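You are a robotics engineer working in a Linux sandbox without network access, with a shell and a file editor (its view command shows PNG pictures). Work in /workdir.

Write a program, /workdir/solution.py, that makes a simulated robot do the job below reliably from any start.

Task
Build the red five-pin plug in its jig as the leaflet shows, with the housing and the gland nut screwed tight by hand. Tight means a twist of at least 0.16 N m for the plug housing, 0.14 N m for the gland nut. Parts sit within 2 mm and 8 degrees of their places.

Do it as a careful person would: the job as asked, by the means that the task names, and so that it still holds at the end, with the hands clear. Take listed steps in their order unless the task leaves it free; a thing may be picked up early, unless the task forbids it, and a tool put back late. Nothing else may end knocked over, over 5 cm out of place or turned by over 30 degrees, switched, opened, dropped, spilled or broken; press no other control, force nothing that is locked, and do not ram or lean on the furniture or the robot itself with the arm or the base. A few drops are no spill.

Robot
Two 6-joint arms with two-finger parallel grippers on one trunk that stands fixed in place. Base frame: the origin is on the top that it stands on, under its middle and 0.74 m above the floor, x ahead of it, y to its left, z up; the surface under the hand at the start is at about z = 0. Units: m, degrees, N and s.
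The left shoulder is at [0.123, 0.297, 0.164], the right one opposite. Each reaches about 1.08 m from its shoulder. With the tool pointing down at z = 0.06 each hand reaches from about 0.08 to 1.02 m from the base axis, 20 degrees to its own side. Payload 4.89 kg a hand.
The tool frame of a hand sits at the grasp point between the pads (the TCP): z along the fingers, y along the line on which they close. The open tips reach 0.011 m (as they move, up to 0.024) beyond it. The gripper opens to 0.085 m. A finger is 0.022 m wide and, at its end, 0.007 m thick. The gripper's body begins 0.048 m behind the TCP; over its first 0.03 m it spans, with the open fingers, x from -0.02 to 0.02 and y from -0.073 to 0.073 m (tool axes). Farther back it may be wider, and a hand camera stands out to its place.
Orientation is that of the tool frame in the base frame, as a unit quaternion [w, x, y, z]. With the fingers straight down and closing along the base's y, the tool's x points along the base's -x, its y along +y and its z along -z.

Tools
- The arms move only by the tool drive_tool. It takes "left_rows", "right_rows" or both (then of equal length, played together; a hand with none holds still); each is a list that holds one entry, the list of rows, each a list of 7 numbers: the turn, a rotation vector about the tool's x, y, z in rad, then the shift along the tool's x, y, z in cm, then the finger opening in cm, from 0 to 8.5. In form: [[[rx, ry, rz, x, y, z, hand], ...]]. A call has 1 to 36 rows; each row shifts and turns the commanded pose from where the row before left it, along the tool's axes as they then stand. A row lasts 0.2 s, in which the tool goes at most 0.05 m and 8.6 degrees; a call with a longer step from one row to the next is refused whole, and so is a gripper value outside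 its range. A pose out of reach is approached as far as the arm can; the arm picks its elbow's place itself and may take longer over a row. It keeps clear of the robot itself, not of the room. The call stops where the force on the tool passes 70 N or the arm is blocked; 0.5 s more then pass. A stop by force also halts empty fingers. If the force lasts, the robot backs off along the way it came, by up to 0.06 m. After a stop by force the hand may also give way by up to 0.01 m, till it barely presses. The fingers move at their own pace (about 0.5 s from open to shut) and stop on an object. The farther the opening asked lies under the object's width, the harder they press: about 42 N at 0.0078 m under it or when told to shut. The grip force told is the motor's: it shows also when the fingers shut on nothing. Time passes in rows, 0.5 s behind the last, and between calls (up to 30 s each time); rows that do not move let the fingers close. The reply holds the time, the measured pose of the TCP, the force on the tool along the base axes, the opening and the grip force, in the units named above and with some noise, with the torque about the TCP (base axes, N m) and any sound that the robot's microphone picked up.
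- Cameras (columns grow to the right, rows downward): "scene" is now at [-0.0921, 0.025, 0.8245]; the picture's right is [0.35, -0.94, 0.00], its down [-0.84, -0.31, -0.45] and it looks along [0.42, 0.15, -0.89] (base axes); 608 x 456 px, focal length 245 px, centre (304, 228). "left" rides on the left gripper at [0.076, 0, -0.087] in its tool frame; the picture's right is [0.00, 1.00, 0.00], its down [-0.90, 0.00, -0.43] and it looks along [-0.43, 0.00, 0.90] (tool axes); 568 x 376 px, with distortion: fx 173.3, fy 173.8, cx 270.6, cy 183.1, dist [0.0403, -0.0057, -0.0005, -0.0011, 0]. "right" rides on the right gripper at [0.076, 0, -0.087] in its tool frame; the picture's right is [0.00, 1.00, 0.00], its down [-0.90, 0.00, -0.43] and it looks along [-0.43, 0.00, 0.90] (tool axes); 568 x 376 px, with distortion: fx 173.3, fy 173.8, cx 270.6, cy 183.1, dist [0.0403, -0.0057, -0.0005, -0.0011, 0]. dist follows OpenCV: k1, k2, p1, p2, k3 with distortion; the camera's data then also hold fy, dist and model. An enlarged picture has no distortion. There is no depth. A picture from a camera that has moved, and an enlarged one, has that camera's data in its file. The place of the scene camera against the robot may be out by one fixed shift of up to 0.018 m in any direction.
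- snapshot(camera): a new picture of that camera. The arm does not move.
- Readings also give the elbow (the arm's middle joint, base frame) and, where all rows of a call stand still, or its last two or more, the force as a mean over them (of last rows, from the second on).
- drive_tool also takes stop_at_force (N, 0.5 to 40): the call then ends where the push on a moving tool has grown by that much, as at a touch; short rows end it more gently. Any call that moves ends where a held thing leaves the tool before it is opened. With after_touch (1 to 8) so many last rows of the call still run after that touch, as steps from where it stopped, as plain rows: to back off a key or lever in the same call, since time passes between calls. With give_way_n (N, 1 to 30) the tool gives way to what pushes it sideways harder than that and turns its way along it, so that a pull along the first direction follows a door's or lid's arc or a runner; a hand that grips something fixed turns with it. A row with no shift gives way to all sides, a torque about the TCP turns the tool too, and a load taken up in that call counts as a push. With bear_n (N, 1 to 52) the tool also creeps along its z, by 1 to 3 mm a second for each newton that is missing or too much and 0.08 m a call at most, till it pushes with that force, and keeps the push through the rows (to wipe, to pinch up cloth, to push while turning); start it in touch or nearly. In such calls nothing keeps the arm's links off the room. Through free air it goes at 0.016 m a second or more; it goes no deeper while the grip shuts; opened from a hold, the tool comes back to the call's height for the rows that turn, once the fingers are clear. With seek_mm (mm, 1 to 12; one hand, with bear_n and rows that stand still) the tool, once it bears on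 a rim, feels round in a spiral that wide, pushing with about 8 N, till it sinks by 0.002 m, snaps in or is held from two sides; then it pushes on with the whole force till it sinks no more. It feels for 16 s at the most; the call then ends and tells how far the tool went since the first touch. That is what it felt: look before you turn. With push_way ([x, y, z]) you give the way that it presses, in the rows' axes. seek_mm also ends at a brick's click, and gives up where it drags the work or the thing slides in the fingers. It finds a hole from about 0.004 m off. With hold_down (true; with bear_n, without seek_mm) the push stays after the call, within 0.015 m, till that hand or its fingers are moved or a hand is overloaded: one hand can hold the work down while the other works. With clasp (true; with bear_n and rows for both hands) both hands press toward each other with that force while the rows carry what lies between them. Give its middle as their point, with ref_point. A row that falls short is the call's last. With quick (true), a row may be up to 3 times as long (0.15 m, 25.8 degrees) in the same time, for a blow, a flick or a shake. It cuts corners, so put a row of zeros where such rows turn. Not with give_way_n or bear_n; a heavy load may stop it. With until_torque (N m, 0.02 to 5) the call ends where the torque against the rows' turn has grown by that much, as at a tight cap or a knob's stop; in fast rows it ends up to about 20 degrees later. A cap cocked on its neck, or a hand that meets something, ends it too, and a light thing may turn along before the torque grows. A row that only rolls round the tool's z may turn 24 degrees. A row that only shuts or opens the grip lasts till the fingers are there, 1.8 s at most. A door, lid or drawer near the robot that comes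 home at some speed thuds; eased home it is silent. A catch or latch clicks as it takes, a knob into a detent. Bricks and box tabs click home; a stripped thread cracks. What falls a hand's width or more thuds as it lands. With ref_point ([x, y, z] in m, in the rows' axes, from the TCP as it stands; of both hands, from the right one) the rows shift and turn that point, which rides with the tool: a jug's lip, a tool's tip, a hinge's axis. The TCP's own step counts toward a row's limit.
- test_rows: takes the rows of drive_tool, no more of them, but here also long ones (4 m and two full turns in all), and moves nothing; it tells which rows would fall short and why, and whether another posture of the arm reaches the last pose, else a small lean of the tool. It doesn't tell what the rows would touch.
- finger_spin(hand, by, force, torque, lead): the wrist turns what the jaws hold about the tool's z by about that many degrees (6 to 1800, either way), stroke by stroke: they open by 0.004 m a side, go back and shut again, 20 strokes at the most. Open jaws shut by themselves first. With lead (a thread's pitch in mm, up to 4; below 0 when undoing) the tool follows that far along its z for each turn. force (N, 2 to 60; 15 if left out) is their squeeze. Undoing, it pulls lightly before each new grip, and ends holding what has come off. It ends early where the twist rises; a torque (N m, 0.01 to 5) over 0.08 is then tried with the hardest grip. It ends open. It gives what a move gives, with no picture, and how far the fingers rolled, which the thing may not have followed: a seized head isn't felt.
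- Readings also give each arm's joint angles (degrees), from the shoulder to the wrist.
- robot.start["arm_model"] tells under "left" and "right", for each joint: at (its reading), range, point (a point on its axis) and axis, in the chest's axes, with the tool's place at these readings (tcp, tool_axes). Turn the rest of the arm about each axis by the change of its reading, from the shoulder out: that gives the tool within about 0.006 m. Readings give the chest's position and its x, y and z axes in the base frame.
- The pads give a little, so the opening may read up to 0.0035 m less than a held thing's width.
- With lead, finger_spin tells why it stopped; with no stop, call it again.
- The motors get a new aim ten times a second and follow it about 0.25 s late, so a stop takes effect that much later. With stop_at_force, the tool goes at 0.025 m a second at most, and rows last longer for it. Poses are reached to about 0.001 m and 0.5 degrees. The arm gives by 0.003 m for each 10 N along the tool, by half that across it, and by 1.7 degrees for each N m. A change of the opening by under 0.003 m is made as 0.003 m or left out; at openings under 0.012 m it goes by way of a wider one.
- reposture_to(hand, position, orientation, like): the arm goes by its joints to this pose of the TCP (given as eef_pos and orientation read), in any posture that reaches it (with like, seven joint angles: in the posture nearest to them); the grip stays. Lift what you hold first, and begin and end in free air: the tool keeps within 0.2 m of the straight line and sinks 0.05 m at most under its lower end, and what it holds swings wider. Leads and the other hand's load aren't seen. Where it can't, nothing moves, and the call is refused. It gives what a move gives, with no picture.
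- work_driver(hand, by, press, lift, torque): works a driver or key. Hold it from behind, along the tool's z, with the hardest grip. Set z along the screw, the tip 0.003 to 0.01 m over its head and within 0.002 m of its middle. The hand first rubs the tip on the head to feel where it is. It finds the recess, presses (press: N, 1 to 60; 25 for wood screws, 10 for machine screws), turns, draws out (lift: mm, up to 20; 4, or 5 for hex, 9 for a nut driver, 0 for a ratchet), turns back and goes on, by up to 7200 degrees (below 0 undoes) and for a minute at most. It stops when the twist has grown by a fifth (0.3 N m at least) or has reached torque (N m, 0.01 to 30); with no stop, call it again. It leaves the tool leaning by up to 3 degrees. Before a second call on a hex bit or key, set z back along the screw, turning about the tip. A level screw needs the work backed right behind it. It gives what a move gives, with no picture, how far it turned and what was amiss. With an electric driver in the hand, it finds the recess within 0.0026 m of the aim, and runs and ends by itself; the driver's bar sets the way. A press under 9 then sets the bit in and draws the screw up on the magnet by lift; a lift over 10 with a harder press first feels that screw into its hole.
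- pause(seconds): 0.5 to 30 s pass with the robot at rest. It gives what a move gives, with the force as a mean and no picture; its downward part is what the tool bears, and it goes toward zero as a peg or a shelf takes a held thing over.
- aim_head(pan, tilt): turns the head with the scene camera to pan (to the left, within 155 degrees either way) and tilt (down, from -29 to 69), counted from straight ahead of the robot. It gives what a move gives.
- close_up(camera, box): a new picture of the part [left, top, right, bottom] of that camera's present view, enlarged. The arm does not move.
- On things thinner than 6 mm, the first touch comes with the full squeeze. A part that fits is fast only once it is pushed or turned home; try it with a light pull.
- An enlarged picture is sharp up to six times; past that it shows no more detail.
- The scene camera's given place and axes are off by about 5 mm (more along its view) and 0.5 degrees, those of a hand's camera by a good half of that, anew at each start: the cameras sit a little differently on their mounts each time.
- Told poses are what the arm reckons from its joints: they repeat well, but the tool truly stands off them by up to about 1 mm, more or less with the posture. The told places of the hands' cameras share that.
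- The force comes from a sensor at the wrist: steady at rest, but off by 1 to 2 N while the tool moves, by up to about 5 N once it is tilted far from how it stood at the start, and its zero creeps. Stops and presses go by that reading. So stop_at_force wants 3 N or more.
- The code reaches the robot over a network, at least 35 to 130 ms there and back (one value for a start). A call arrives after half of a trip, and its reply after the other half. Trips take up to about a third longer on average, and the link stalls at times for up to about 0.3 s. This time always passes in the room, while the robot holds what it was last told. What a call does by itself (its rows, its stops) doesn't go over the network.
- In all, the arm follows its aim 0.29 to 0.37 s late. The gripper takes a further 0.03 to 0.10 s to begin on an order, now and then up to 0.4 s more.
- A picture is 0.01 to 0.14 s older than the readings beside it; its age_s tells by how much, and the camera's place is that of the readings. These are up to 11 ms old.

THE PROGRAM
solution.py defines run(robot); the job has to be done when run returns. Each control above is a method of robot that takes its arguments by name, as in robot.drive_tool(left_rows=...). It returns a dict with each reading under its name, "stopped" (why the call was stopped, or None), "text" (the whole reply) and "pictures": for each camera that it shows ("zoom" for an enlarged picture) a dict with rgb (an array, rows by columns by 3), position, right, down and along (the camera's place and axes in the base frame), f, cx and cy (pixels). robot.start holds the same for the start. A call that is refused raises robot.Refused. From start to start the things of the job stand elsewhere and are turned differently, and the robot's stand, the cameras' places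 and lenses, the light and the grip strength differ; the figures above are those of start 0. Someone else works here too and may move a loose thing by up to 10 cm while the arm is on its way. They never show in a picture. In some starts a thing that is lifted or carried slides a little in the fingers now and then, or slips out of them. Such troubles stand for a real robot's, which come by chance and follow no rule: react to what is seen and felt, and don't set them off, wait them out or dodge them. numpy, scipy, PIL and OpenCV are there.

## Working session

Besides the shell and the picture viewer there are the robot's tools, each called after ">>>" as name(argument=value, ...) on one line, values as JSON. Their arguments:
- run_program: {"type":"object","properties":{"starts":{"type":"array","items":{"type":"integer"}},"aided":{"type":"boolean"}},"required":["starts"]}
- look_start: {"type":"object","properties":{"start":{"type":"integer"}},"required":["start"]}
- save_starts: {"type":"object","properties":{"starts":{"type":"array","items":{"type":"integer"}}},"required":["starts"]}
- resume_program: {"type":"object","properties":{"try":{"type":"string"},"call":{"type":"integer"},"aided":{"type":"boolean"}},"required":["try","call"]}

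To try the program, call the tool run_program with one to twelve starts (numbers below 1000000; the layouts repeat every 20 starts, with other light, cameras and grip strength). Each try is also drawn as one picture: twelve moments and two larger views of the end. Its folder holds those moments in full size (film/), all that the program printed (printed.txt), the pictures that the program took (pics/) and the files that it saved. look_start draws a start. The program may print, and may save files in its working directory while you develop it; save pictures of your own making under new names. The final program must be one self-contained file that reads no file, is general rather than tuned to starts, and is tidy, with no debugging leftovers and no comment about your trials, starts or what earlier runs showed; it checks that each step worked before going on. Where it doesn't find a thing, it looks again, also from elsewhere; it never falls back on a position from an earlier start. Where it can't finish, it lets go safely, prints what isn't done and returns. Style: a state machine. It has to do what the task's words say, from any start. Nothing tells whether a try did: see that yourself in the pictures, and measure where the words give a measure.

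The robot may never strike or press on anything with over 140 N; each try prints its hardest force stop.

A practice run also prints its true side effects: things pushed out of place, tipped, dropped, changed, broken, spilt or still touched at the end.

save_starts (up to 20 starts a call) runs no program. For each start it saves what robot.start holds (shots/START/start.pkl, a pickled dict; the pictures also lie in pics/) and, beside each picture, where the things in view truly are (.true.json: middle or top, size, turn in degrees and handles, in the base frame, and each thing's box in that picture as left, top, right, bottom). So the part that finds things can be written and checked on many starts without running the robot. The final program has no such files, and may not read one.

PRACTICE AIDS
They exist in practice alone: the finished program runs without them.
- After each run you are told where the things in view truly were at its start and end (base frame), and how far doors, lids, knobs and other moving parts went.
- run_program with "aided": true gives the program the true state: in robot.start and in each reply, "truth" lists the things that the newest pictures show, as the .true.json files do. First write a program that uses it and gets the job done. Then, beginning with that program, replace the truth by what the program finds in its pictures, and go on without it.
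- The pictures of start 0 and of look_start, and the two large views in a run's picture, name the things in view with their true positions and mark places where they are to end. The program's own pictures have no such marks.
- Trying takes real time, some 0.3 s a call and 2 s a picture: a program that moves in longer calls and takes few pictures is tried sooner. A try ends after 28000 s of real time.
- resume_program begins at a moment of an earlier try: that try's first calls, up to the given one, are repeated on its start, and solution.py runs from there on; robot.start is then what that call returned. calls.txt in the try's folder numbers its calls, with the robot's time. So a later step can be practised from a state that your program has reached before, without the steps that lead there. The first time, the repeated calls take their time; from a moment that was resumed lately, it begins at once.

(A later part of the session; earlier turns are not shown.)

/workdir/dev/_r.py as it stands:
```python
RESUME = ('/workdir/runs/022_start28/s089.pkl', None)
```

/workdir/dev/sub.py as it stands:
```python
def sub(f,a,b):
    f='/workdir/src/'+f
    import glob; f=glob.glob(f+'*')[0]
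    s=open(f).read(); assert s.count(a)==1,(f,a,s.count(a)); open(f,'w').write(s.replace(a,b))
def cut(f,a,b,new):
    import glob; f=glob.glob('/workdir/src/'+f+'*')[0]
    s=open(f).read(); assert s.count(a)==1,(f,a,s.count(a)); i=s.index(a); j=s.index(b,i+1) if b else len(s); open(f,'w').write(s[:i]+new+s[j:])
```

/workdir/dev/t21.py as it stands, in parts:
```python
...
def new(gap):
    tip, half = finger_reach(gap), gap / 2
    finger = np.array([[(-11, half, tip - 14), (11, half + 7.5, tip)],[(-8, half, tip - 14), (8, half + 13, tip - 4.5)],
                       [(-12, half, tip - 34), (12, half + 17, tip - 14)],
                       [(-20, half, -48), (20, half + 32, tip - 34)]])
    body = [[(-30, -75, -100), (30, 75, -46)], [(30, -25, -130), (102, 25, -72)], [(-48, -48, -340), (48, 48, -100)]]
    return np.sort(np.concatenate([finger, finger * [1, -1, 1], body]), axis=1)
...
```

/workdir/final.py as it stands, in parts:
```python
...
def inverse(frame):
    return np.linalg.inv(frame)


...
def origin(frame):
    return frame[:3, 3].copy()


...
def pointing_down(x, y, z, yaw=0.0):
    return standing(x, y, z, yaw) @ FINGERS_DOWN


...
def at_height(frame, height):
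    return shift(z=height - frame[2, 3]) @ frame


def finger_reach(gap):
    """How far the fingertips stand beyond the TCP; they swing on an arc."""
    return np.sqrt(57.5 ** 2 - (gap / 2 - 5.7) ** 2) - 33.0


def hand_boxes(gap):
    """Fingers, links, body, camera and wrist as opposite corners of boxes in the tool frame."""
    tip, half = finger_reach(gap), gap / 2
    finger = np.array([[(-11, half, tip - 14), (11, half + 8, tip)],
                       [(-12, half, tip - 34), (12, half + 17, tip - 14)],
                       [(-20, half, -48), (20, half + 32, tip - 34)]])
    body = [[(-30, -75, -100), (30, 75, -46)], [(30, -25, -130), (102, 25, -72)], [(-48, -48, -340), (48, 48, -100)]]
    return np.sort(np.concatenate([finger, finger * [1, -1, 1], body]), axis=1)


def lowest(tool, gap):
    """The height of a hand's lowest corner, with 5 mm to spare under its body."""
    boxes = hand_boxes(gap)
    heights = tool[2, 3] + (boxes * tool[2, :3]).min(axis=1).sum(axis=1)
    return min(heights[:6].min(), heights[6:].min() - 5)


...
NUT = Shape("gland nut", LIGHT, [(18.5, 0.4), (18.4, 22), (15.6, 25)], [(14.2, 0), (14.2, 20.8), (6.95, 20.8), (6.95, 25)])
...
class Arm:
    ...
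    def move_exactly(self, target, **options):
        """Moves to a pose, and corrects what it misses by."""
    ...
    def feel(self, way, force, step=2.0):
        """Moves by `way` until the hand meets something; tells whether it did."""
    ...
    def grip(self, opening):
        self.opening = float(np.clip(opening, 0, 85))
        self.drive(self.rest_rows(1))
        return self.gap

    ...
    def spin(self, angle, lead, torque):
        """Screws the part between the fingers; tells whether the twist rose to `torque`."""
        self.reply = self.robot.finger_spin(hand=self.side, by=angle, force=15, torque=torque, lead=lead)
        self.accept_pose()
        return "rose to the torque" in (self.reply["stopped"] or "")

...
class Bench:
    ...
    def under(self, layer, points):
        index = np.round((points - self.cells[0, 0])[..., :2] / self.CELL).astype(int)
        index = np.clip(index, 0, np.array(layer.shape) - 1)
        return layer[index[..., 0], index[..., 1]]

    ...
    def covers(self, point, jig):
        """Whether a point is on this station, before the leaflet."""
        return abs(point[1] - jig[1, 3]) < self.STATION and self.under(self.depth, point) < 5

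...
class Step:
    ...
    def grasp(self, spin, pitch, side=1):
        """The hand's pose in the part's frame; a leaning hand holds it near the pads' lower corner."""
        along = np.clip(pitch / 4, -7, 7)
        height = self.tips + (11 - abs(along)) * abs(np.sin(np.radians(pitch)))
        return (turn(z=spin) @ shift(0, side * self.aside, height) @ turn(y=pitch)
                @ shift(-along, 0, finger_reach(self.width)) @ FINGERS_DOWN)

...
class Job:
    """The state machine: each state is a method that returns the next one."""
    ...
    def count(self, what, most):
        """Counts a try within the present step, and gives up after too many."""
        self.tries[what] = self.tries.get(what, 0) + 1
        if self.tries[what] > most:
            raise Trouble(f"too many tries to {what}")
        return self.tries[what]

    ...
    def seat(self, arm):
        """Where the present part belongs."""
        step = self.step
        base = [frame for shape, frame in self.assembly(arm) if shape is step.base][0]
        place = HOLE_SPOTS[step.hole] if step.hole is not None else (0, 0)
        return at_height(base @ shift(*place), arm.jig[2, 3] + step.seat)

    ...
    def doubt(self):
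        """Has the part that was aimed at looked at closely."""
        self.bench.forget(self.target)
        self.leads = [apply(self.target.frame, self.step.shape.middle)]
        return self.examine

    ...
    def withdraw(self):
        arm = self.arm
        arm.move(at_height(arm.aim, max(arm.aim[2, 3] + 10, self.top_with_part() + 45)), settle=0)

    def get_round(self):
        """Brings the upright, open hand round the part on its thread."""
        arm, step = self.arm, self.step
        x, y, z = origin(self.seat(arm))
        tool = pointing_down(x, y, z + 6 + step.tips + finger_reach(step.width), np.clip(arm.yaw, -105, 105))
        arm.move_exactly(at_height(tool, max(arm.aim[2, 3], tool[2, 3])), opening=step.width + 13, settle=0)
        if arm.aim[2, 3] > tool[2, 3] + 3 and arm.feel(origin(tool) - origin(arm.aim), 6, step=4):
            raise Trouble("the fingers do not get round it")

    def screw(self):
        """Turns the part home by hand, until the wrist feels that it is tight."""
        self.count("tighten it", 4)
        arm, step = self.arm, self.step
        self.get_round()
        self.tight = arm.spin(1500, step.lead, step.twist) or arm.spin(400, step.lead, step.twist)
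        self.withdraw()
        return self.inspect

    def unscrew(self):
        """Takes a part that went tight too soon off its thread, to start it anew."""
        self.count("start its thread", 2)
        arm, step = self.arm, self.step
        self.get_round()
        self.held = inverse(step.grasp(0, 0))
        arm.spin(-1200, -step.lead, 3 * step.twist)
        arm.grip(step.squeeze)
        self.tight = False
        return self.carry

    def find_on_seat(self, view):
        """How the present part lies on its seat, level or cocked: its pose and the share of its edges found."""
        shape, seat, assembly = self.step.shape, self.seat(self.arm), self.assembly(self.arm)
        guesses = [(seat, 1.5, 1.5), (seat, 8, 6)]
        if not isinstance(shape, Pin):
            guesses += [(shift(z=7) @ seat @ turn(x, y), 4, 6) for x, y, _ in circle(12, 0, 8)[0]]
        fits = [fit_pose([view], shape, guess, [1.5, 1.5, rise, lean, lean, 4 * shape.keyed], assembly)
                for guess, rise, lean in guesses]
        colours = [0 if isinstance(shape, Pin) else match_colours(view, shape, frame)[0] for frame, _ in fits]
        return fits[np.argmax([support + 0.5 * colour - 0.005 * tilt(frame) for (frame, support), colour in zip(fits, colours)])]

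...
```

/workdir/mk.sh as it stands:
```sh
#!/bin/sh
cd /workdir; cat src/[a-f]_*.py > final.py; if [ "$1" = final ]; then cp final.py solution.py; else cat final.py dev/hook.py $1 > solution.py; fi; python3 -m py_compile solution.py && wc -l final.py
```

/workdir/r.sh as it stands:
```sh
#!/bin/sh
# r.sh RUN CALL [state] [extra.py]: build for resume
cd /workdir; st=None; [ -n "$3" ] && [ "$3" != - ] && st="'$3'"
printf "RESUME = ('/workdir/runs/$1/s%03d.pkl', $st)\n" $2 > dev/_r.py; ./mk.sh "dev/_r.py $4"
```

```bash
cd /workdir && python3 - <<'E'
exec(open('/workdir/dev/sub.py').read())
sub('a','''    finger = np.array([[(-11, half, tip - 14), (11, half + 8, tip)],
''','''    finger = np.array([[(-11, half, tip - 14), (11, half + 7.5, tip)],
                       [(-8, half, tip - 14), (8, half + 13, tip - 4.5)],
''')
sub('a','return min(heights[:6].min(), heights[6:].min() - 5)','return min(heights[:-3].min(), heights[-3:].min() - 5)')
sub('e','''        """Whether a point is on this station, before the leaflet."""
        return abs(point[1] - jig[1, 3]) < self.STATION and self.under(self.depth, point) < 5''','''        """Whether a point is on this station, between the robot and the leaflet."""
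        return point[0] > 50 and abs(point[1] - jig[1, 3]) < self.STATION and self.under(self.depth, point) < 5''')
E
grep -v "^EXAM\|^>>\|^RETR\|^SET_D" /tmp/l11.txt | sed 's/TRUE //; s/yaw [-0-9.]* //; s/\[[-0-9., ]*\]$//; s/  */ /g' | awk '{printf "%s | ", $0} /FORCED/ {print ""}' | cut -c1-1500; echo; echo; grep -v "^EXAM\|^>>\|^RETR\|^SET_D" /tmp/l12.txt | sed 's/TRUE //; s/yaw [-0-9.]* //; s/\[[-0-9., ]*\]$//; s/  */ /g' | awk '{printf "%s | ", $0} /FORCED/ {print ""}' | cut -c1-1500
```

```text
take left [247.8 161.9 52. ] h -0 pitch 0 roll 0  | FORCED drop | 
plug shroud [220. 68. 34.] tilt 151  | fallen 1.64 [217.3 67.3 33.1] tilt 151.0 toward 114 | take right [217.5 66.9 51.4] h -66 pitch -21 roll 0  | plug shroud [219. 68. 34.] tilt 151  | fallen 1.61 [216.3 67.1 33.1] tilt 150.6 toward 114 | take right [217.3 65. 51.9] h -66 pitch -11 roll 0  | plug shroud [218. 67. 34.] tilt 151  | fallen 1.69 [215.4 67. 33.4] tilt 150.3 toward 114 | take right [214. 65.4 51.3] h -53 pitch -21 roll 7  | place [370. 12.9 40.1] h 90 pitch 28 roll 0 part tilt 102 | plug shroud [371. 1. 28.] tilt 103  | fallen 1.88 [372. 0.4 28.9] tilt 103.1 toward -91 | take left [369.7 -12. 34.6] h -95 pitch 51 roll 15  | place [380. 107.7 37.6] h -90 pitch -50 roll 0 part tilt 0 | take left [381.2 95.8 48. ] h 15 pitch 0 roll 0  | take left [168.8 154.9 29.4] h 0 pitch 0 roll 0  | gasket [250. 0. 88.] tilt 1  | take right [ 139.6 -124.4 87.5] h -15 pitch 0 roll 0  | FORCED drop | 
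thick earth pin [ 205. -147. 5.] tilt 87  | fallen 2.21 [ 204.5 -147. 3.8] tilt 87.1 toward -45 | take right [ 228.3 -171. 29.1] h -45 pitch 37 roll 0  | thick earth pin [237. -1. 119.] tilt 1  | take right [106.6 -74.3 87.5] h -15 pitch 0 roll 0  | take right [123.2 -99.4 87.5] h 0 pitch 0 roll 0  | take right [ 155.7 -149.7 87.5] h -15 pitch 0 roll 0  | thin pin [246. -13. 136.] tilt 1  | take right [ 171.8 -174.9 87.5] h 0 pitch 0 roll 0  | take right [ 321.1 -138. 29.5] h 0 pitch 0 roll 0  | FORCED drop | 
pin retainer [281. -74. 15.] tilt 29  | fallen 1.78 [280.6 -74.5 13.9] tilt 28.4 toward 83 | take right [282.7 -71.7 34. ] h -84 pitch -8 roll -7  | place [370. 6.5 23.3] h 90 pitch 20 roll 0 part tilt 0 | fallen 2.06 [370. 1. 4.5] tilt 2.2 toward 11 | take right [369.9 0.4 25.5] h 45 pitch 0 roll 0  | take left [212.5 238.6 44. ] h 0 pitch 15 roll 0  | FORCED drop | 
take right [ 314.2 -202.5 38.8] h 15 pitch 0 roll 0  | FORCED drop | 
fallen 1.71 [ 214. -161.3 7.8] tilt 0.2 toward -20 | take right [ 214.3 -162.1 34.8] h 30 pitch 0 roll 0  | take right [ 308.7 -253.8 32.5] h -30 pitch 0 roll 0  | FORCED drop | 
clamp ring [269. -67. 6.] tilt 180  | fallen 1.72 [268.3 -67. 4.6] tilt 0.2 toward 32 | take right [268.7 -72.5 30.8] h -90 pitch 30 roll 0  | clamp ring [251. -1. 154.] tilt 178  | clamp ring [250. -1. 124.] tilt 180  | take left [137.1 209. 37.2] h 0 pitch 15 roll 0  | FORCED drop | 
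gland nut [247. 73. 13.] tilt 180  | fallen 1.14 [ 431.6 -134.1 3.5] tilt 97.3 toward -99 | fallen 1.51 [246.5 73.4 12.5] tilt 178.3 toward -145 | take right [245.5 77.6 31.5] h -70 pitch -30 roll -2  | place [ 170. -281.2 22.7] h 90 pitch 60 roll 0 part tilt 90 | gland nut [ 174. -299. 19.] tilt 90  | fallen 1.65 [ 173.6 -298.4 19.8] tilt 90.7 toward -91 | take right [ 178.2 -296.1 37. ] h 89 pitch 19 roll 15  | place [370. 2.6 36.3] h 90 pitch 20 roll 0 part tilt 90 | gland nut [369. 0. 19.] tilt 90  | fallen 1.73 [369.2 0.2 17.6] tilt 93.3 toward -90 | take left [369.2 -9.3 30.7] h 90 pitch -23 roll 0  | place [390. 152.3 21.5] h 90 pitch 70 roll 0 part tilt 0 | fallen 2.18 [390. 139.6 13.2] tilt 0.3 toward -169 | take left [390.4 139.1 31.1] h 0 pitch 0 roll 0  | clamp ring [250. 0. 124.] tilt 180  | 


take left [338.7 336.4 52. ] h -15 pitch 0 roll 0  | FORCED drop | 
plug shroud [362. 221. 27.] tilt 180  | fallen 1.91 [360.2 222.3 26.1] tilt 179.4 toward -138 | take right [354. 221.1 42.8] h 12 pitch -40 roll -0  | place [144.4 140. 39.1] h 0 pitch 38 roll 0 part tilt 102 | plug shroud [131. 140. 28.] tilt 103  | fallen 1.91 [130.9 141.9 30.4] tilt 102.5 toward -179 | take right [138.7 142. 42.2] h 1 pitch -3 roll 0  | place [377.9 80. 41.3] h 0 pitch -2 roll 0 part tilt 102 | plug shroud [370. 80. 28.] tilt 103  | fallen 1.87 [369.6 82. 29.9] tilt 101.5 toward -179 | take left [371.3 79.7 38.8] h 4 pitch -40 roll 15  | plug shroud [370. 81. 28.] tilt 101  | fallen 1.95 [369.7 83.5 29.2] tilt 99.7 toward -176 | take left [370.6 78.7 47.8] h 6 pitch -48 roll 15  | place [380. 208.9 22.8] h 90 pitch 50 roll 0 part tilt 0 | take right [380.4 190.5 48. ] h 76 pitch 0 roll 0  | plug shroud [248. 150. 109.] tilt 1  | take left [262.1 383.7 31.6] h 0 pitch 30 roll 0  | FORCED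 drop | 
fallen 1.98 [274.9 231.8 4.9] tilt 1.8 toward 47 | take right [300.4 224.5 25.4] h 75 pitch 0 roll 0  | gasket [250. 150. 89.] tilt 1  | take right [201.5 -51.3 87.5] h 45 pitch 0 roll 0  | take right [203.8 8.7 87.5] h 0 pitch 0 roll 0  | take right [202.7 -21.4 87.5] h 0 pitch 0 roll 0  | FORCED drop | 
thin pin [334. 75. 4.] tilt 88  | fallen 1.99 [334.4 74.8 2.8] tilt 87.5 toward 78 | take right [339.1 97.2 26.4] h 78 pitch -3 roll 0  | place [370. 103.1 26.1] h 90 pitch -2 roll 0 part tilt 88 | thin pin [370. 80. 4.] tilt 88  | fallen 2.08 [369.9 79.9 2.7] tilt 87.7 toward 90 | take right [370. 114.3 25.8] h 90 pitch 48 roll 0  | take right [ 199.9 -111.3 87.5] h 0 pitch 0 roll 0  | thin pin [245. 136. 135.] tilt 1  | take right [200.7 -81.4 87.5] h 0 pitch 0 roll 0  | thin pin [245. 163. 136.] tilt 1  | take right [321.8 -42.3 29.5] h 1 pitch 0 roll 0  | FORCED drop | 
pin retainer [296. 15. 17.] tilt 35  | fallen 1.95 [296.2 15.2 16.7] tilt 34.6 toward 85 | take right [294.9 20.3 35.3] h 73 pitch 14 roll -8  | place [374.4 193.2 23.3] h -30 pitch -20 roll 0 part tilt 0 | fallen 1.98 [380. 189.9 6.3] tilt 2.5 toward 77 | take right [380.2 189.6 25.5] h -45 pitch 0 roll 0  | take left [355.8 419.8 41.8] h 0 pitch 0 roll 0  | plug housing [250. 150. 135.] tilt 1  | take right [ 316.6 -107.3 38.8] h 15 pitch 0 roll 0  | take right [ 312.8 -158.9 32.5] h -15 pitch 0 roll 0  | FORCED drop | 
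clamp ring [292. -26. 17.] tilt 90  | fallen 1.96 [291.6 -25.8 17.5] tilt 89.6 toward 174 | take right [293.5 -26. 36.1] h -6 pitch -10 roll 0  | place [380.9 188.4 31.8] h -60 pitch -10 roll 0 part tilt 90 | clamp ring [380. 189. 13.] tilt 90  | fallen 1.75 [379.6 188.8 11.9] tilt 89.9 toward -60 | take right [379.6 188.9 27.2] h -60 pitch -0 roll 0  | place [380. 190. 27.2] h -90 pitch 0 roll 0 part tilt 90 | clamp ring [380. 190. 13.] tilt 90  | fallen 1.80 [379.5 190. 11.5] tilt 89.1 toward 91 | take left [379.2 201.4 28.7] h -89 pitch -19 roll 0  | place [110. 164.8 17.4] h -90 pitch 70 roll 0 part tilt 0 | clamp ring [110. 178. 6.] tilt 180  | fallen 2.11 [109.6 178.9 8.3] tilt 0.3 toward 83 | take right [114.5 174.2 30.8] h -45 pitch 30 roll 0  | clamp ring [251. 149. 152.] tilt 178  | clamp ring [251. 150. 124.] tilt 180  | take left [279.1 443.5 37.2] h 30 pitch 15 roll 0  | FORCED drop | 
gland nut [359. 393. 17.] tilt 180  | fallen 1.60 [358.6 392.5 15. ] tilt 179.3 toward -23 | take left [356.7 388.7 35.3] h 67 pitch -30 roll -1  | place [370. 98.8 22.7] h 90 pitch 60 roll 0 part tilt 90 | gland nut [369. 81. 19.] tilt 90  | fallen 1.55 [368.8 79.8 17.3] tilt 89.8 toward -90 | take right [368.9 69. 29.9] h 90 pitch -30 roll 0  | place [370. 91.3 23.5] h 90 pitch 60 roll 0 part tilt 0 | fallen 1.83 [369.2 79.9 12.9] tilt 0.9 toward -105 | take right [370.5 80.1 31.1] h 0 pitch 0 roll 0  | clamp ring [250. 149. 124.] tilt 180  | 
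```

```bash
cd /workdir && python3 - <<'E'
exec(open('/workdir/dev/sub.py').read())
cut('f','    def get_round(self):','    def find_on_seat(','''    def get_round(self):
        """Brings the upright, open hand round the part on its thread; backs out if a finger lands on it."""
        arm, step = self.arm, self.step
        x, y, z = origin(self.seat(arm))
        tool = pointing_down(x, y, z + 6 + step.tips + finger_reach(step.width), np.clip(arm.yaw, -105, 105))
        arm.move_exactly(at_height(tool, max(arm.aim[2, 3], tool[2, 3])), opening=step.width + 13, settle=0)
        if arm.aim[2, 3] > tool[2, 3] + 3 and arm.feel(origin(tool) - origin(arm.aim), 6, step=4):
            self.withdraw()
            return False
        return True

    def screw(self):
        """Turns the part home by hand, until the wrist feels that it is tight."""
        self.count("tighten it", 6)
        arm, step = self.arm, self.step
        if not self.get_round():
            return self.doubt()
        self.tight = arm.spin(1500, step.lead, step.twist) or arm.spin(400, step.lead, step.twist)
        self.withdraw()
        return self.inspect

    def unscrew(self):
        """Takes a part that went tight too soon off its thread, to start it anew."""
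        self.count("start its thread", 3)
        arm, step = self.arm, self.step
        self.tight = False
        if not self.get_round():
            return self.doubt()
        arm.spin(-1200, -step.lead, 3 * step.twist)
        arm.grip(step.squeeze)
        self.held = inverse(step.grasp(0, 0))
        return self.carry

''')
E
python3 dev/sum.py 026 | cut -c1-150; grep "^[A-Z_]* \[housing\|^[A-Z_]* \[gland" runs/026_start30/log.txt | cut -c1-40 | tr '\n' ';'; sed -n '/^SCREW .housing/,/^SEARCH/p' runs/026_start30/log.txt | cut -c1-260
```

```text
026_start30 gland nut:sa(15)pclirwv | The plug is built.
026_start31 earth pin:sasapclirv | retainer:saapclirv | housing:sa(15)pclirwv | gland nut:sa(15)pclirwv | The plug is built.
026_start32 gasket:sa(30)pclirv | earth pin:sasapclirv | gland nut:sa(15)pclirwv | The plug is built.
026_start34 shroud:sapcXsssssssG Stopped: too many tries to find it. Not done: shroud, gasket, earth pin, thin pin, thin
026_start35 earth pin:sa(15)pclirv | thin pin:sa(30)pclirv | thin pin:sa(15)pclirv | retainer:sapcli~rv | cable seal:sa(15)papapclirv | clamp ring:sa(
026_start36 thin pin:sapcli~rv | retainer:sapapapapapapapapapG Stopped: too many tries to pick it up. Not done: retainer, housing, cable seal, clamp r
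026_start37 clamp ring:sa(15)pcli~rv | gland nut:sa(15)pclirwv | The plug is built.
026_start38 earth pin:sapcXsapclirv | retainer:sapcli~rv | The plug is built.
026_start39 gasket:sapclirvPv | thin pin:sapcli~rv | thin pin:sapapapapapclirv | gland nut:sa(15)pclirwv | The plug is built.
026_start41 gasket:sapclirvPv | thin pin:sa(15)pclirv | The plug is built.
026_start42 gland nut:sa(15)pclirwv | The plug is built.
026_start48 gasket:sapclirvPv | cable seal:sapaapclirv | gland nut:sa(15)pclirwv | The plug is built.
SEARCH [housing] #195 real 588 cpu 63;APPROACH [housing] #195 real 588 cpu 63;PICK [housing] #199 real 602 cpu 64;CARRY [housing] #202 real 611 cpu 64;LINE_UP [housing] #204 real 617 cpu 64;INSERT [housing] #205 real 620 cpu 65;RELEASE [housing] #208 real 630 cpu 65;SCREW [housing] #209 real 633 cpu 65;INSPECT [housing] #212 real 762 cpu 65;SEARCH [gland nut] #247 real 860 cpu 78;APPROACH [gland nut] #247 real 861 cpu 7;PICK [gland nut] #262 real 882 cpu 80;CARRY [gland nut] #265 real 889 cpu 80;LINE_UP [gland nut] #267 real 898 cpu 80;INSERT [gland nut] #268 real 901 cpu 81;RELEASE [gland nut] #271 real 913 cpu 81;SCREW [gland nut] #273 real 916 cpu 81;INSPECT [gland nut] #277 real 1113 cpu 8;SCREW [housing] #209 real 633 cpu 65
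   #210 359s drive l [300.    0.1  99.3] gap 69.5 F [-0.4, -0.2, 0.7] Tz 0.01  
      miss [-0.5  0.  -0. ] 0.1 deg 
   #211 409s finge l [300.   -0.8  94.2] gap 70.5 F [0.1, -0.2, 0.3] Tz -0.01 the twist at the wrist rose to the torque asked for ['fingers rolled: 686.0', 'strokes: 6']
   #212 410s drive l [300.   -0.5 162.7] gap 70.5 F [-0.2, -0.4, 0.5] Tz -0.03  
      miss [ 0.   0.3 -0.1] 0.2 deg 
INSPECT [housing] #212 real 762 cpu 65
   #213 414s drive l [300.7   0.5 163. ] gap 85.3 F [-0.2, -0.6, 0.3] Tz -0.01  
      miss [0.2 0.4 0.2] 0.3 deg 
   picture p044 at [300.5   0.1  98.9]
      TRUE plug housing [300.   0.  87.] yaw -107.0 tilt 0 [0.055, 0.118]
      on seat [-0.3  0.2  0.8] tilt 0.2 high 11 support 0.67
      fit housing [1.5, 1.5, 0, 0, 0, 0] moved [-0.3 -0.1  0. ] -> [300.3  -0.1  54.8] yaw -179.7 tilt 0.0 support 0.59
>> housing: fitted
SEARCH [cable seal] #214 real 770 cpu 68
```

```bash
cd /workdir && cat dev/stop1.py; cat > dev/unscrew2.py <<'E'
_insp=Job.inspect
def _i2(self):
    if self.step.shape is NUT and not G.get('un'): G['un']=1; return self.unscrew
    return _insp(self)
Job.inspect=_i2
E
./r.sh 026_start30 212 unscrew dev/unscrew2.py
```

```text
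_ns = Job.next_step
def _stop(self, p): _ns(self, p); return None
Job.next_step = _stop
1588 final.py
```

>>> resume_program(try="026_start30", call=212, aided=true)

```text
start 30: the program ran to its end; ended at 2417 s after 557 calls; force stops 6, the hardest at 71 N; side effects: none; picture: runs/031_start30/film.png
truly, at the start (base frame, m): plug shroud middle [0.282, 0.185, 0.031], turned -108.0 degrees; pin retainer middle [0.391, -0.164, 0.01], turned -99.0 degrees; gasket middle [0.204, 0.212, 0.007], turned -108.0 degrees; cable seal middle [0.382, -0.228, 0.013], turned -99.0 degrees; clamp ring middle [0.374, -0.28, 0.01], turned -99.0 degrees; thick earth pin middle [0.203, -0.177, 0.038], turned -111.0 degrees; plug housing middle [0.308, 0.266, 0.036], turned -108.0 degrees; gland nut middle [0.231, 0.295, 0.017], turned -108.0 degrees; five-pin plug leaflet middle [0.574, 0.076, 0.133], turned -93.0 degrees; tower leaflet middle [0.614, -0.78, 0.133], turned -90.0 degrees; scorched tier middle [0.38, -0.54, 0.021], turned -90.0 degrees; socket tier middle [0.38, -0.64, 0.021], turned -90.0 degrees
truly, at the end (base frame, m): plug shroud middle [0.399, 0.114, 0.027], turned 177.0 degrees; pin retainer middle [0.399, 0.112, 0.059], turned 176.0 degrees; gasket middle [0.399, 0.112, 0.04], turned 152.0 degrees; cable seal middle [0.399, 0.112, 0.106], turned 172.0 degrees; clamp ring middle [0.4, 0.112, 0.112], turned 175.0 degrees; plug housing middle [0.399, 0.112, 0.075], turned 82.0 degrees; gland nut middle [0.399, 0.112, 0.116], turned -12.0 degrees; housing tray middle [0.257, 0.239, 0.007], turned -108.0 degrees; pin holder middle [0.203, -0.177, 0.014], turned -111.0 degrees; gland tray middle [0.383, -0.218, 0.007],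 turned -99.0 degrees; electric cross screwdriver middle [0.339, 0.77, 0.159], turned -90.0 degrees; way bar (green end pushed in: it drives in; red: o middle [0.334, 0.77, 0.108], slid to 0.005 (shut -0.005, open 0.005)
truly, parts that move: way bar (green end pushed in: it drives in; red: o slides from -5 (shut) to 5 (open) mm: 5 at the start, 5 to 5 on the way, 5 at the end
Stopped: too many tries to make it out. Not done: gland nut.
real 4734 s, pictures 174
```

```bash
cd /workdir && python3 dev/sum.py 031; grep -v "miss\|seen\|TRUE.*\(tier\|tower\|tray\|holder\|leaflet\|screwdr\|bar\)" runs/031_start30/log.txt | sed 's/ real.*//; s/^ *//; s/; .s line.*//' | cut -c1-230 | awk '/^UNSCREW/{n=34} n>0{print; n--}' | head -110
```

```text
031_start30 housing:Uclirwv | gland nut:sa(15)pclirwUcli~li~li~li~liD!70!sseRDsseRD!70!ssessesassessesssesesssessse!70!!B!!B!!70!sessessseRD!70!ssesesessesesessesssseseseRDsseRD!70!ssesesessesssesesseG Stopped: too many tries to make it out. Not done: gland nut.
UNSCREW [housing] #212
#213 412s drive l [300.6   0.5 163.1] gap 70.5 F [-0.2, -0.1, 0.0] Tz -0.03  
#214 416s drive l [300.7   0.2  98.5] gap 70.5 F [-0.3, -0.1, 0.5] Tz 0.0  
#215 470s finge l [300.7   0.3 109.7] gap 56.8 F [0.3, -0.9, -0.2] Tz -0.01 it has come off its thread and is still held ['fingers rolled: -750.0', 'strokes: 5']
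#216 471s drive l [300.7   0.3 109.6] gap 56.8 F [0.2, -0.6, -0.4] Tz -0.01  
CARRY [housing] #216
#218 475s drive l [300.3   0.1 140.8] gap 56.8 F [-0.8, 0.0, -0.1] Tz -0.01  
LINE_UP [housing] #218
picture p044 at [300.3   0.1 134.5]
TRUE plug shroud [298.   0.  39.] yaw -89.0 tilt 0 [0.012, 0.065]
TRUE pin retainer [300.   0.  71.] yaw -88.0 tilt 0 [0.065, 0.077]
TRUE gasket [300.   0.  52.] yaw -108.0 tilt 0 [0.049, 0.055]
TRUE cable seal [ 382. -228.   13.] yaw -99.0 tilt 0 [0.004, 0.022]
TRUE clamp ring [ 374. -280.   10.] yaw -99.0 tilt 0 [0.004, 0.016]
TRUE thick earth pin [287.   0.  50.] yaw -138.0 tilt 0 [0.016, 0.083]
TRUE plug housing [300.   0. 129.] yaw 177.0 tilt 0 [0.097, 0.16]
TRUE gland nut [231. 295.  17.] yaw -108.0 tilt 0 [0.004, 0.029]
fit housing [2, 1, 3, 1.5, 3, 0] moved [-0.2 -0.1 -5.4] -> [300.3   0.   97.6] yaw -0.2 tilt 0.4 support 0.59
fit housing [6, 1.5, 9, 3, 14, 0] moved [-0.2 -0.1 -5.4] -> [300.3   0.   97.5] yaw -0.2 tilt 0.4 support 0.60
INSERT [housing] #219
#220 479s drive l [300.4   0.3 137.6] gap 56.8 F [-0.1, -0.4, 0.4] Tz -0.02  
#221 480s drive l [300.4   0.4 130.5] gap 56.8 F [-0.4, -0.1, 0.5] Tz -0.02  
#222 483s drive l [300.3   0.6 104.8] gap 56.8 F [0.1, -0.8, 1.4] Tz 0.0 stopped in row 12 (left hand): TOUCH
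RELEASE [housing] #222
#223 484s drive l [300.3   0.6 104.8] gap 69.5 F [-0.1, -0.5, 0.7] Tz 0.0  
SCREW [housing] #223
#224 485s drive l [300.3   0.5 104.7] gap 69.5 F [0.0, -0.1, 0.4] Tz 0.02  
#225 486s drive l [300.6   0.2  99. ] gap 69.5 F [-0.1, -0.5, 0.0] Tz -0.01  
#226 538s finge l [300.   -0.5  94.3] gap 70.7 F [-0.4, -0.5, -0.1] Tz -0.02 the twist at the wrist rose to the torque asked for ['fingers rolled: 686.0', 'strokes: 6']
#227 540s drive l [300.1  -0.4 162.9] gap 70.7 F [0.0, 0.0, -0.7] Tz -0.01  
INSPECT [housing] #227
#228 543s drive l [300.1   0.1 162.8] gap 85.3 F [-0.4, -0.4, -0.1] Tz 0.01  
picture p045 at [300.5   0.1  98.9]
TRUE pin retainer [300.  -1.  71.] yaw -91.0 tilt 0 [0.065, 0.077]
UNSCREW [gland nut] #292
#293 734s drive l [300.2  -0.7 179.5] gap 50.0 F [-0.4, 0.2, 0.0] Tz -0.05  
#294 736s drive l [300.2  -0.9 147.2] gap 50.0 F [0.2, 0.4, 0.5] Tz -0.02  
#295 806s finge l [299.9   1.  153.2] gap 54.8 F [-0.5, 0.1, 0.1] Tz -0.01  ['fingers rolled: -930.0', 'strokes: 6']
#296 808s drive l [299.8   1.  153.4] gap 36.7 F [-0.9, 0.0, 0.1] Tz 0.01  
CARRY [gland nut] #296
#298 813s drive l [299.9  -0.2 180.4] gap 36.7 F [-0.3, 0.1, -1.5] Tz -0.01  
LINE_UP [gland nut] #298
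picture p054 at [300.   -0.2 162. ]
TRUE plug shroud [298.   3.  66.] yaw 167.0 tilt 1 [0.039, 0.093]
TRUE pin retainer [298.   0.  98.] yaw 167.0 tilt 1 [0.092, 0.105]
TRUE gasket [298.   0.  79.] yaw 147.0 tilt 1 [0.076, 0.083]
TRUE cable seal [298.   0. 146.] yaw 160.0 tilt 1 [0.137, 0.155]
TRUE clamp ring [298.   0. 152.] yaw 161.0 tilt 1 [0.146, 0.158]
TRUE thick earth pin [301.  13.  77.] yaw 119.0 tilt 1 [0.043, 0.11]
TRUE plug housing [298.   0. 114.] yaw 72.0 tilt 1 [0.082, 0.146]
TRUE gland nut [298.   0. 155.] yaw -2.0 tilt 1 [0.142, 0.168]
fit gland nut [2, 1, 3, 1.5, 3, 0] moved [-1.1 -0.1 -1.6] -> [298.9  -0.3 147.7] yaw 0.2 tilt 1.4 support 0.35
fit gland nut [6, 1.5, 9, 3, 14, 0] moved [-1.1 -0.1 -6.7] -> [298.8  -0.3 142.6] yaw 0.2 tilt 1.1 support 0.72
INSERT [gland nut] #299
#300 816s drive l [300.3  -0.2 180. ] gap 36.7 F [-0.4, -0.1, -1.9] Tz -0.01  
#301 817s drive l [300.7  -0.3 171.8] gap 36.7 F [-0.4, 0.2, -2.0] Tz -0.01  
#302 818s drive l [300.8  -0.4 167.4] gap 36.7 F [0.2, 0.3, -1.2] Tz -0.02 stopped in row 4 (left hand): TOUCH
#303 836s drive l [302.1  -1.6 166.1] gap 36.7 F [-0.7, -0.7, 4.8] Tz -0.03  ['the left tool went since the first touch: [0.0011, -0.0004, -0.0013]']
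#304 837s drive l [301.9  -1.1 177.4] gap 36.7 F [-0.6, -0.1, -2.2] Tz -0.02  
LINE_UP [gland nut] #304
picture p055 at [301.5  -1.5 152.3]
TRUE plug shroud [301.   3.  63.] yaw 165.0 tilt 1 [0.036, 0.091]
TRUE pin retainer [301.   0.  96.] yaw 166.0 tilt 1 [0.089, 0.102]
TRUE gasket [301.   0.  77.] yaw 146.0 tilt 1 [0.073, 0.081]
TRUE cable seal [301.  -1. 143.] yaw 159.0 tilt 1 [0.134, 0.153]
TRUE clamp ring [301.  -1. 149.] yaw 160.0 tilt 1 [0.143, 0.156]
TRUE thick earth pin [304.  13.  75.] yaw 118.0 tilt 1 [0.041, 0.108]
TRUE plug housing [301.   0. 112.] yaw 71.0 tilt 1 [0.079, 0.144]
```

```bash
cd /workdir && python3 - <<'E'
exec(open('/workdir/dev/sub.py').read())
sub('d','''        """Screws the part between the fingers; tells whether the twist rose to `torque`."""''','''        """Screws the part between the fingers; tells why that stopped early, if it did."""''')
sub('d','''        return "rose to the torque" in (self.reply["stopped"] or "")''','''        return self.reply["stopped"] or ""''')
sub('f','''        self.tight = arm.spin(1500, step.lead, step.twist) or arm.spin(400, step.lead, step.twist)
''','''        self.tight = any("rose to the torque" in arm.spin(angle, step.lead, step.twist) for angle in (1500, 400))
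''')
sub('f','''        arm.spin(-1200, -step.lead, 3 * step.twist)
        arm.grip(step.squeeze)
''','''        if not any("has come off" in arm.spin(-1200, -step.lead, 3 * step.twist) for _ in range(3)):
            self.withdraw()
            return self.inspect
        arm.grip(step.squeeze)
''')
E
grep -h "finge" runs/026_start3[0-2]/log.txt runs/031_start30/log.txt | sed 's/.*Tz//' | cut -c1-120; ./r.sh 031_start30 292 unscrew
```

```text
 -0.01 the twist at the wrist rose to the torque asked for ['fingers rolled: 686.0', 'strokes: 6']
 0.0 the twist at the wrist rose to the torque asked for ['fingers rolled: 1047.0', 'strokes: 8']
 0.01 the twist at the wrist rose to the torque asked for ['fingers rolled: 692.0', 'strokes: 6']
 0.0 the twist at the wrist rose to the torque asked for ['fingers rolled: 1052.0', 'strokes: 8']
 0.01 the twist at the wrist rose to the torque asked for ['fingers rolled: 724.0', 'strokes: 6']
 0.0  ['fingers rolled: 1080.0', 'strokes: 7']
 -0.01 the twist at the wrist rose to the torque asked for ['fingers rolled: 5.0', 'strokes: 2']
 -0.01 it has come off its thread and is still held ['fingers rolled: -750.0', 'strokes: 5']
 -0.02 the twist at the wrist rose to the torque asked for ['fingers rolled: 686.0', 'strokes: 6']
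 -0.02 the twist at the wrist rose to the torque asked for ['fingers rolled: 1046.0', 'strokes: 8']
 -0.01  ['fingers rolled: -930.0', 'strokes: 6']
1590 final.py
```

>>> resume_program(try="031_start30", call=292, aided=true)

```text
start 30: the program ran to its end; ended at 929 s after 19 calls; force stops 0; side effects: none; picture: runs/032_start30/film.png
truly, at the start (base frame, m): plug shroud middle [0.282, 0.185, 0.031], turned -108.0 degrees; pin retainer middle [0.391, -0.164, 0.01], turned -99.0 degrees; gasket middle [0.204, 0.212, 0.007], turned -108.0 degrees; cable seal middle [0.382, -0.228, 0.013], turned -99.0 degrees; clamp ring middle [0.374, -0.28, 0.01], turned -99.0 degrees; thick earth pin middle [0.203, -0.177, 0.038], turned -111.0 degrees; plug housing middle [0.308, 0.266, 0.036], turned -108.0 degrees; gland nut middle [0.231, 0.295, 0.017], turned -108.0 degrees; five-pin plug leaflet middle [0.574, 0.076, 0.133], turned -93.0 degrees; tower leaflet middle [0.614, -0.78, 0.133], turned -90.0 degrees; scorched tier middle [0.38, -0.54, 0.021], turned -90.0 degrees; socket tier middle [0.38, -0.64, 0.021], turned -90.0 degrees
truly, at the end (base frame, m): plug shroud middle [0.298, 0.0, 0.039], turned -90.0 degrees; gasket middle [0.3, 0.0, 0.052], turned -108.0 degrees; cable seal middle [0.3, -0.001, 0.118], turned -94.0 degrees; clamp ring middle [0.299, -0.001, 0.124], turned -97.0 degrees; plug housing middle [0.3, 0.0, 0.087], turned 175.0 degrees; gland nut middle [0.3, 0.0, 0.123], turned 177.0 degrees; scorched tier middle [0.38, -0.54, 0.021], turned -90.0 degrees; housing tray middle [0.257, 0.239, 0.007], turned -108.0 degrees; tower lid middle [0.275, -0.54, 0.007], turned -90.0 degrees; gland tray middle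 [0.383, -0.218, 0.007], turned -99.0 degrees; pin holder middle [0.203, -0.177, 0.014], turned -111.0 degrees; socket tier middle [0.38, -0.64, 0.021], turned -90.0 degrees; charger tier middle [0.275, -0.64, 0.015], turned -90.0 degrees; electric cross screwdriver middle [0.339, 0.77, 0.159], turned -90.0 degrees; way bar (green end pushed in: it drives in; red: o middle [0.334, 0.77, 0.108], slid to 0.005 (shut -0.005, open 0.005)
truly, parts that move: way bar (green end pushed in: it drives in; red: o slides from -5 (shut) to 5 (open) mm: 5 at the start, 5 to 5 on the way, 5 at the end
The plug is built.
real 1089 s, pictures 55
```

```bash
cd /workdir && ./mk.sh
```

```text
1590 final.py
```

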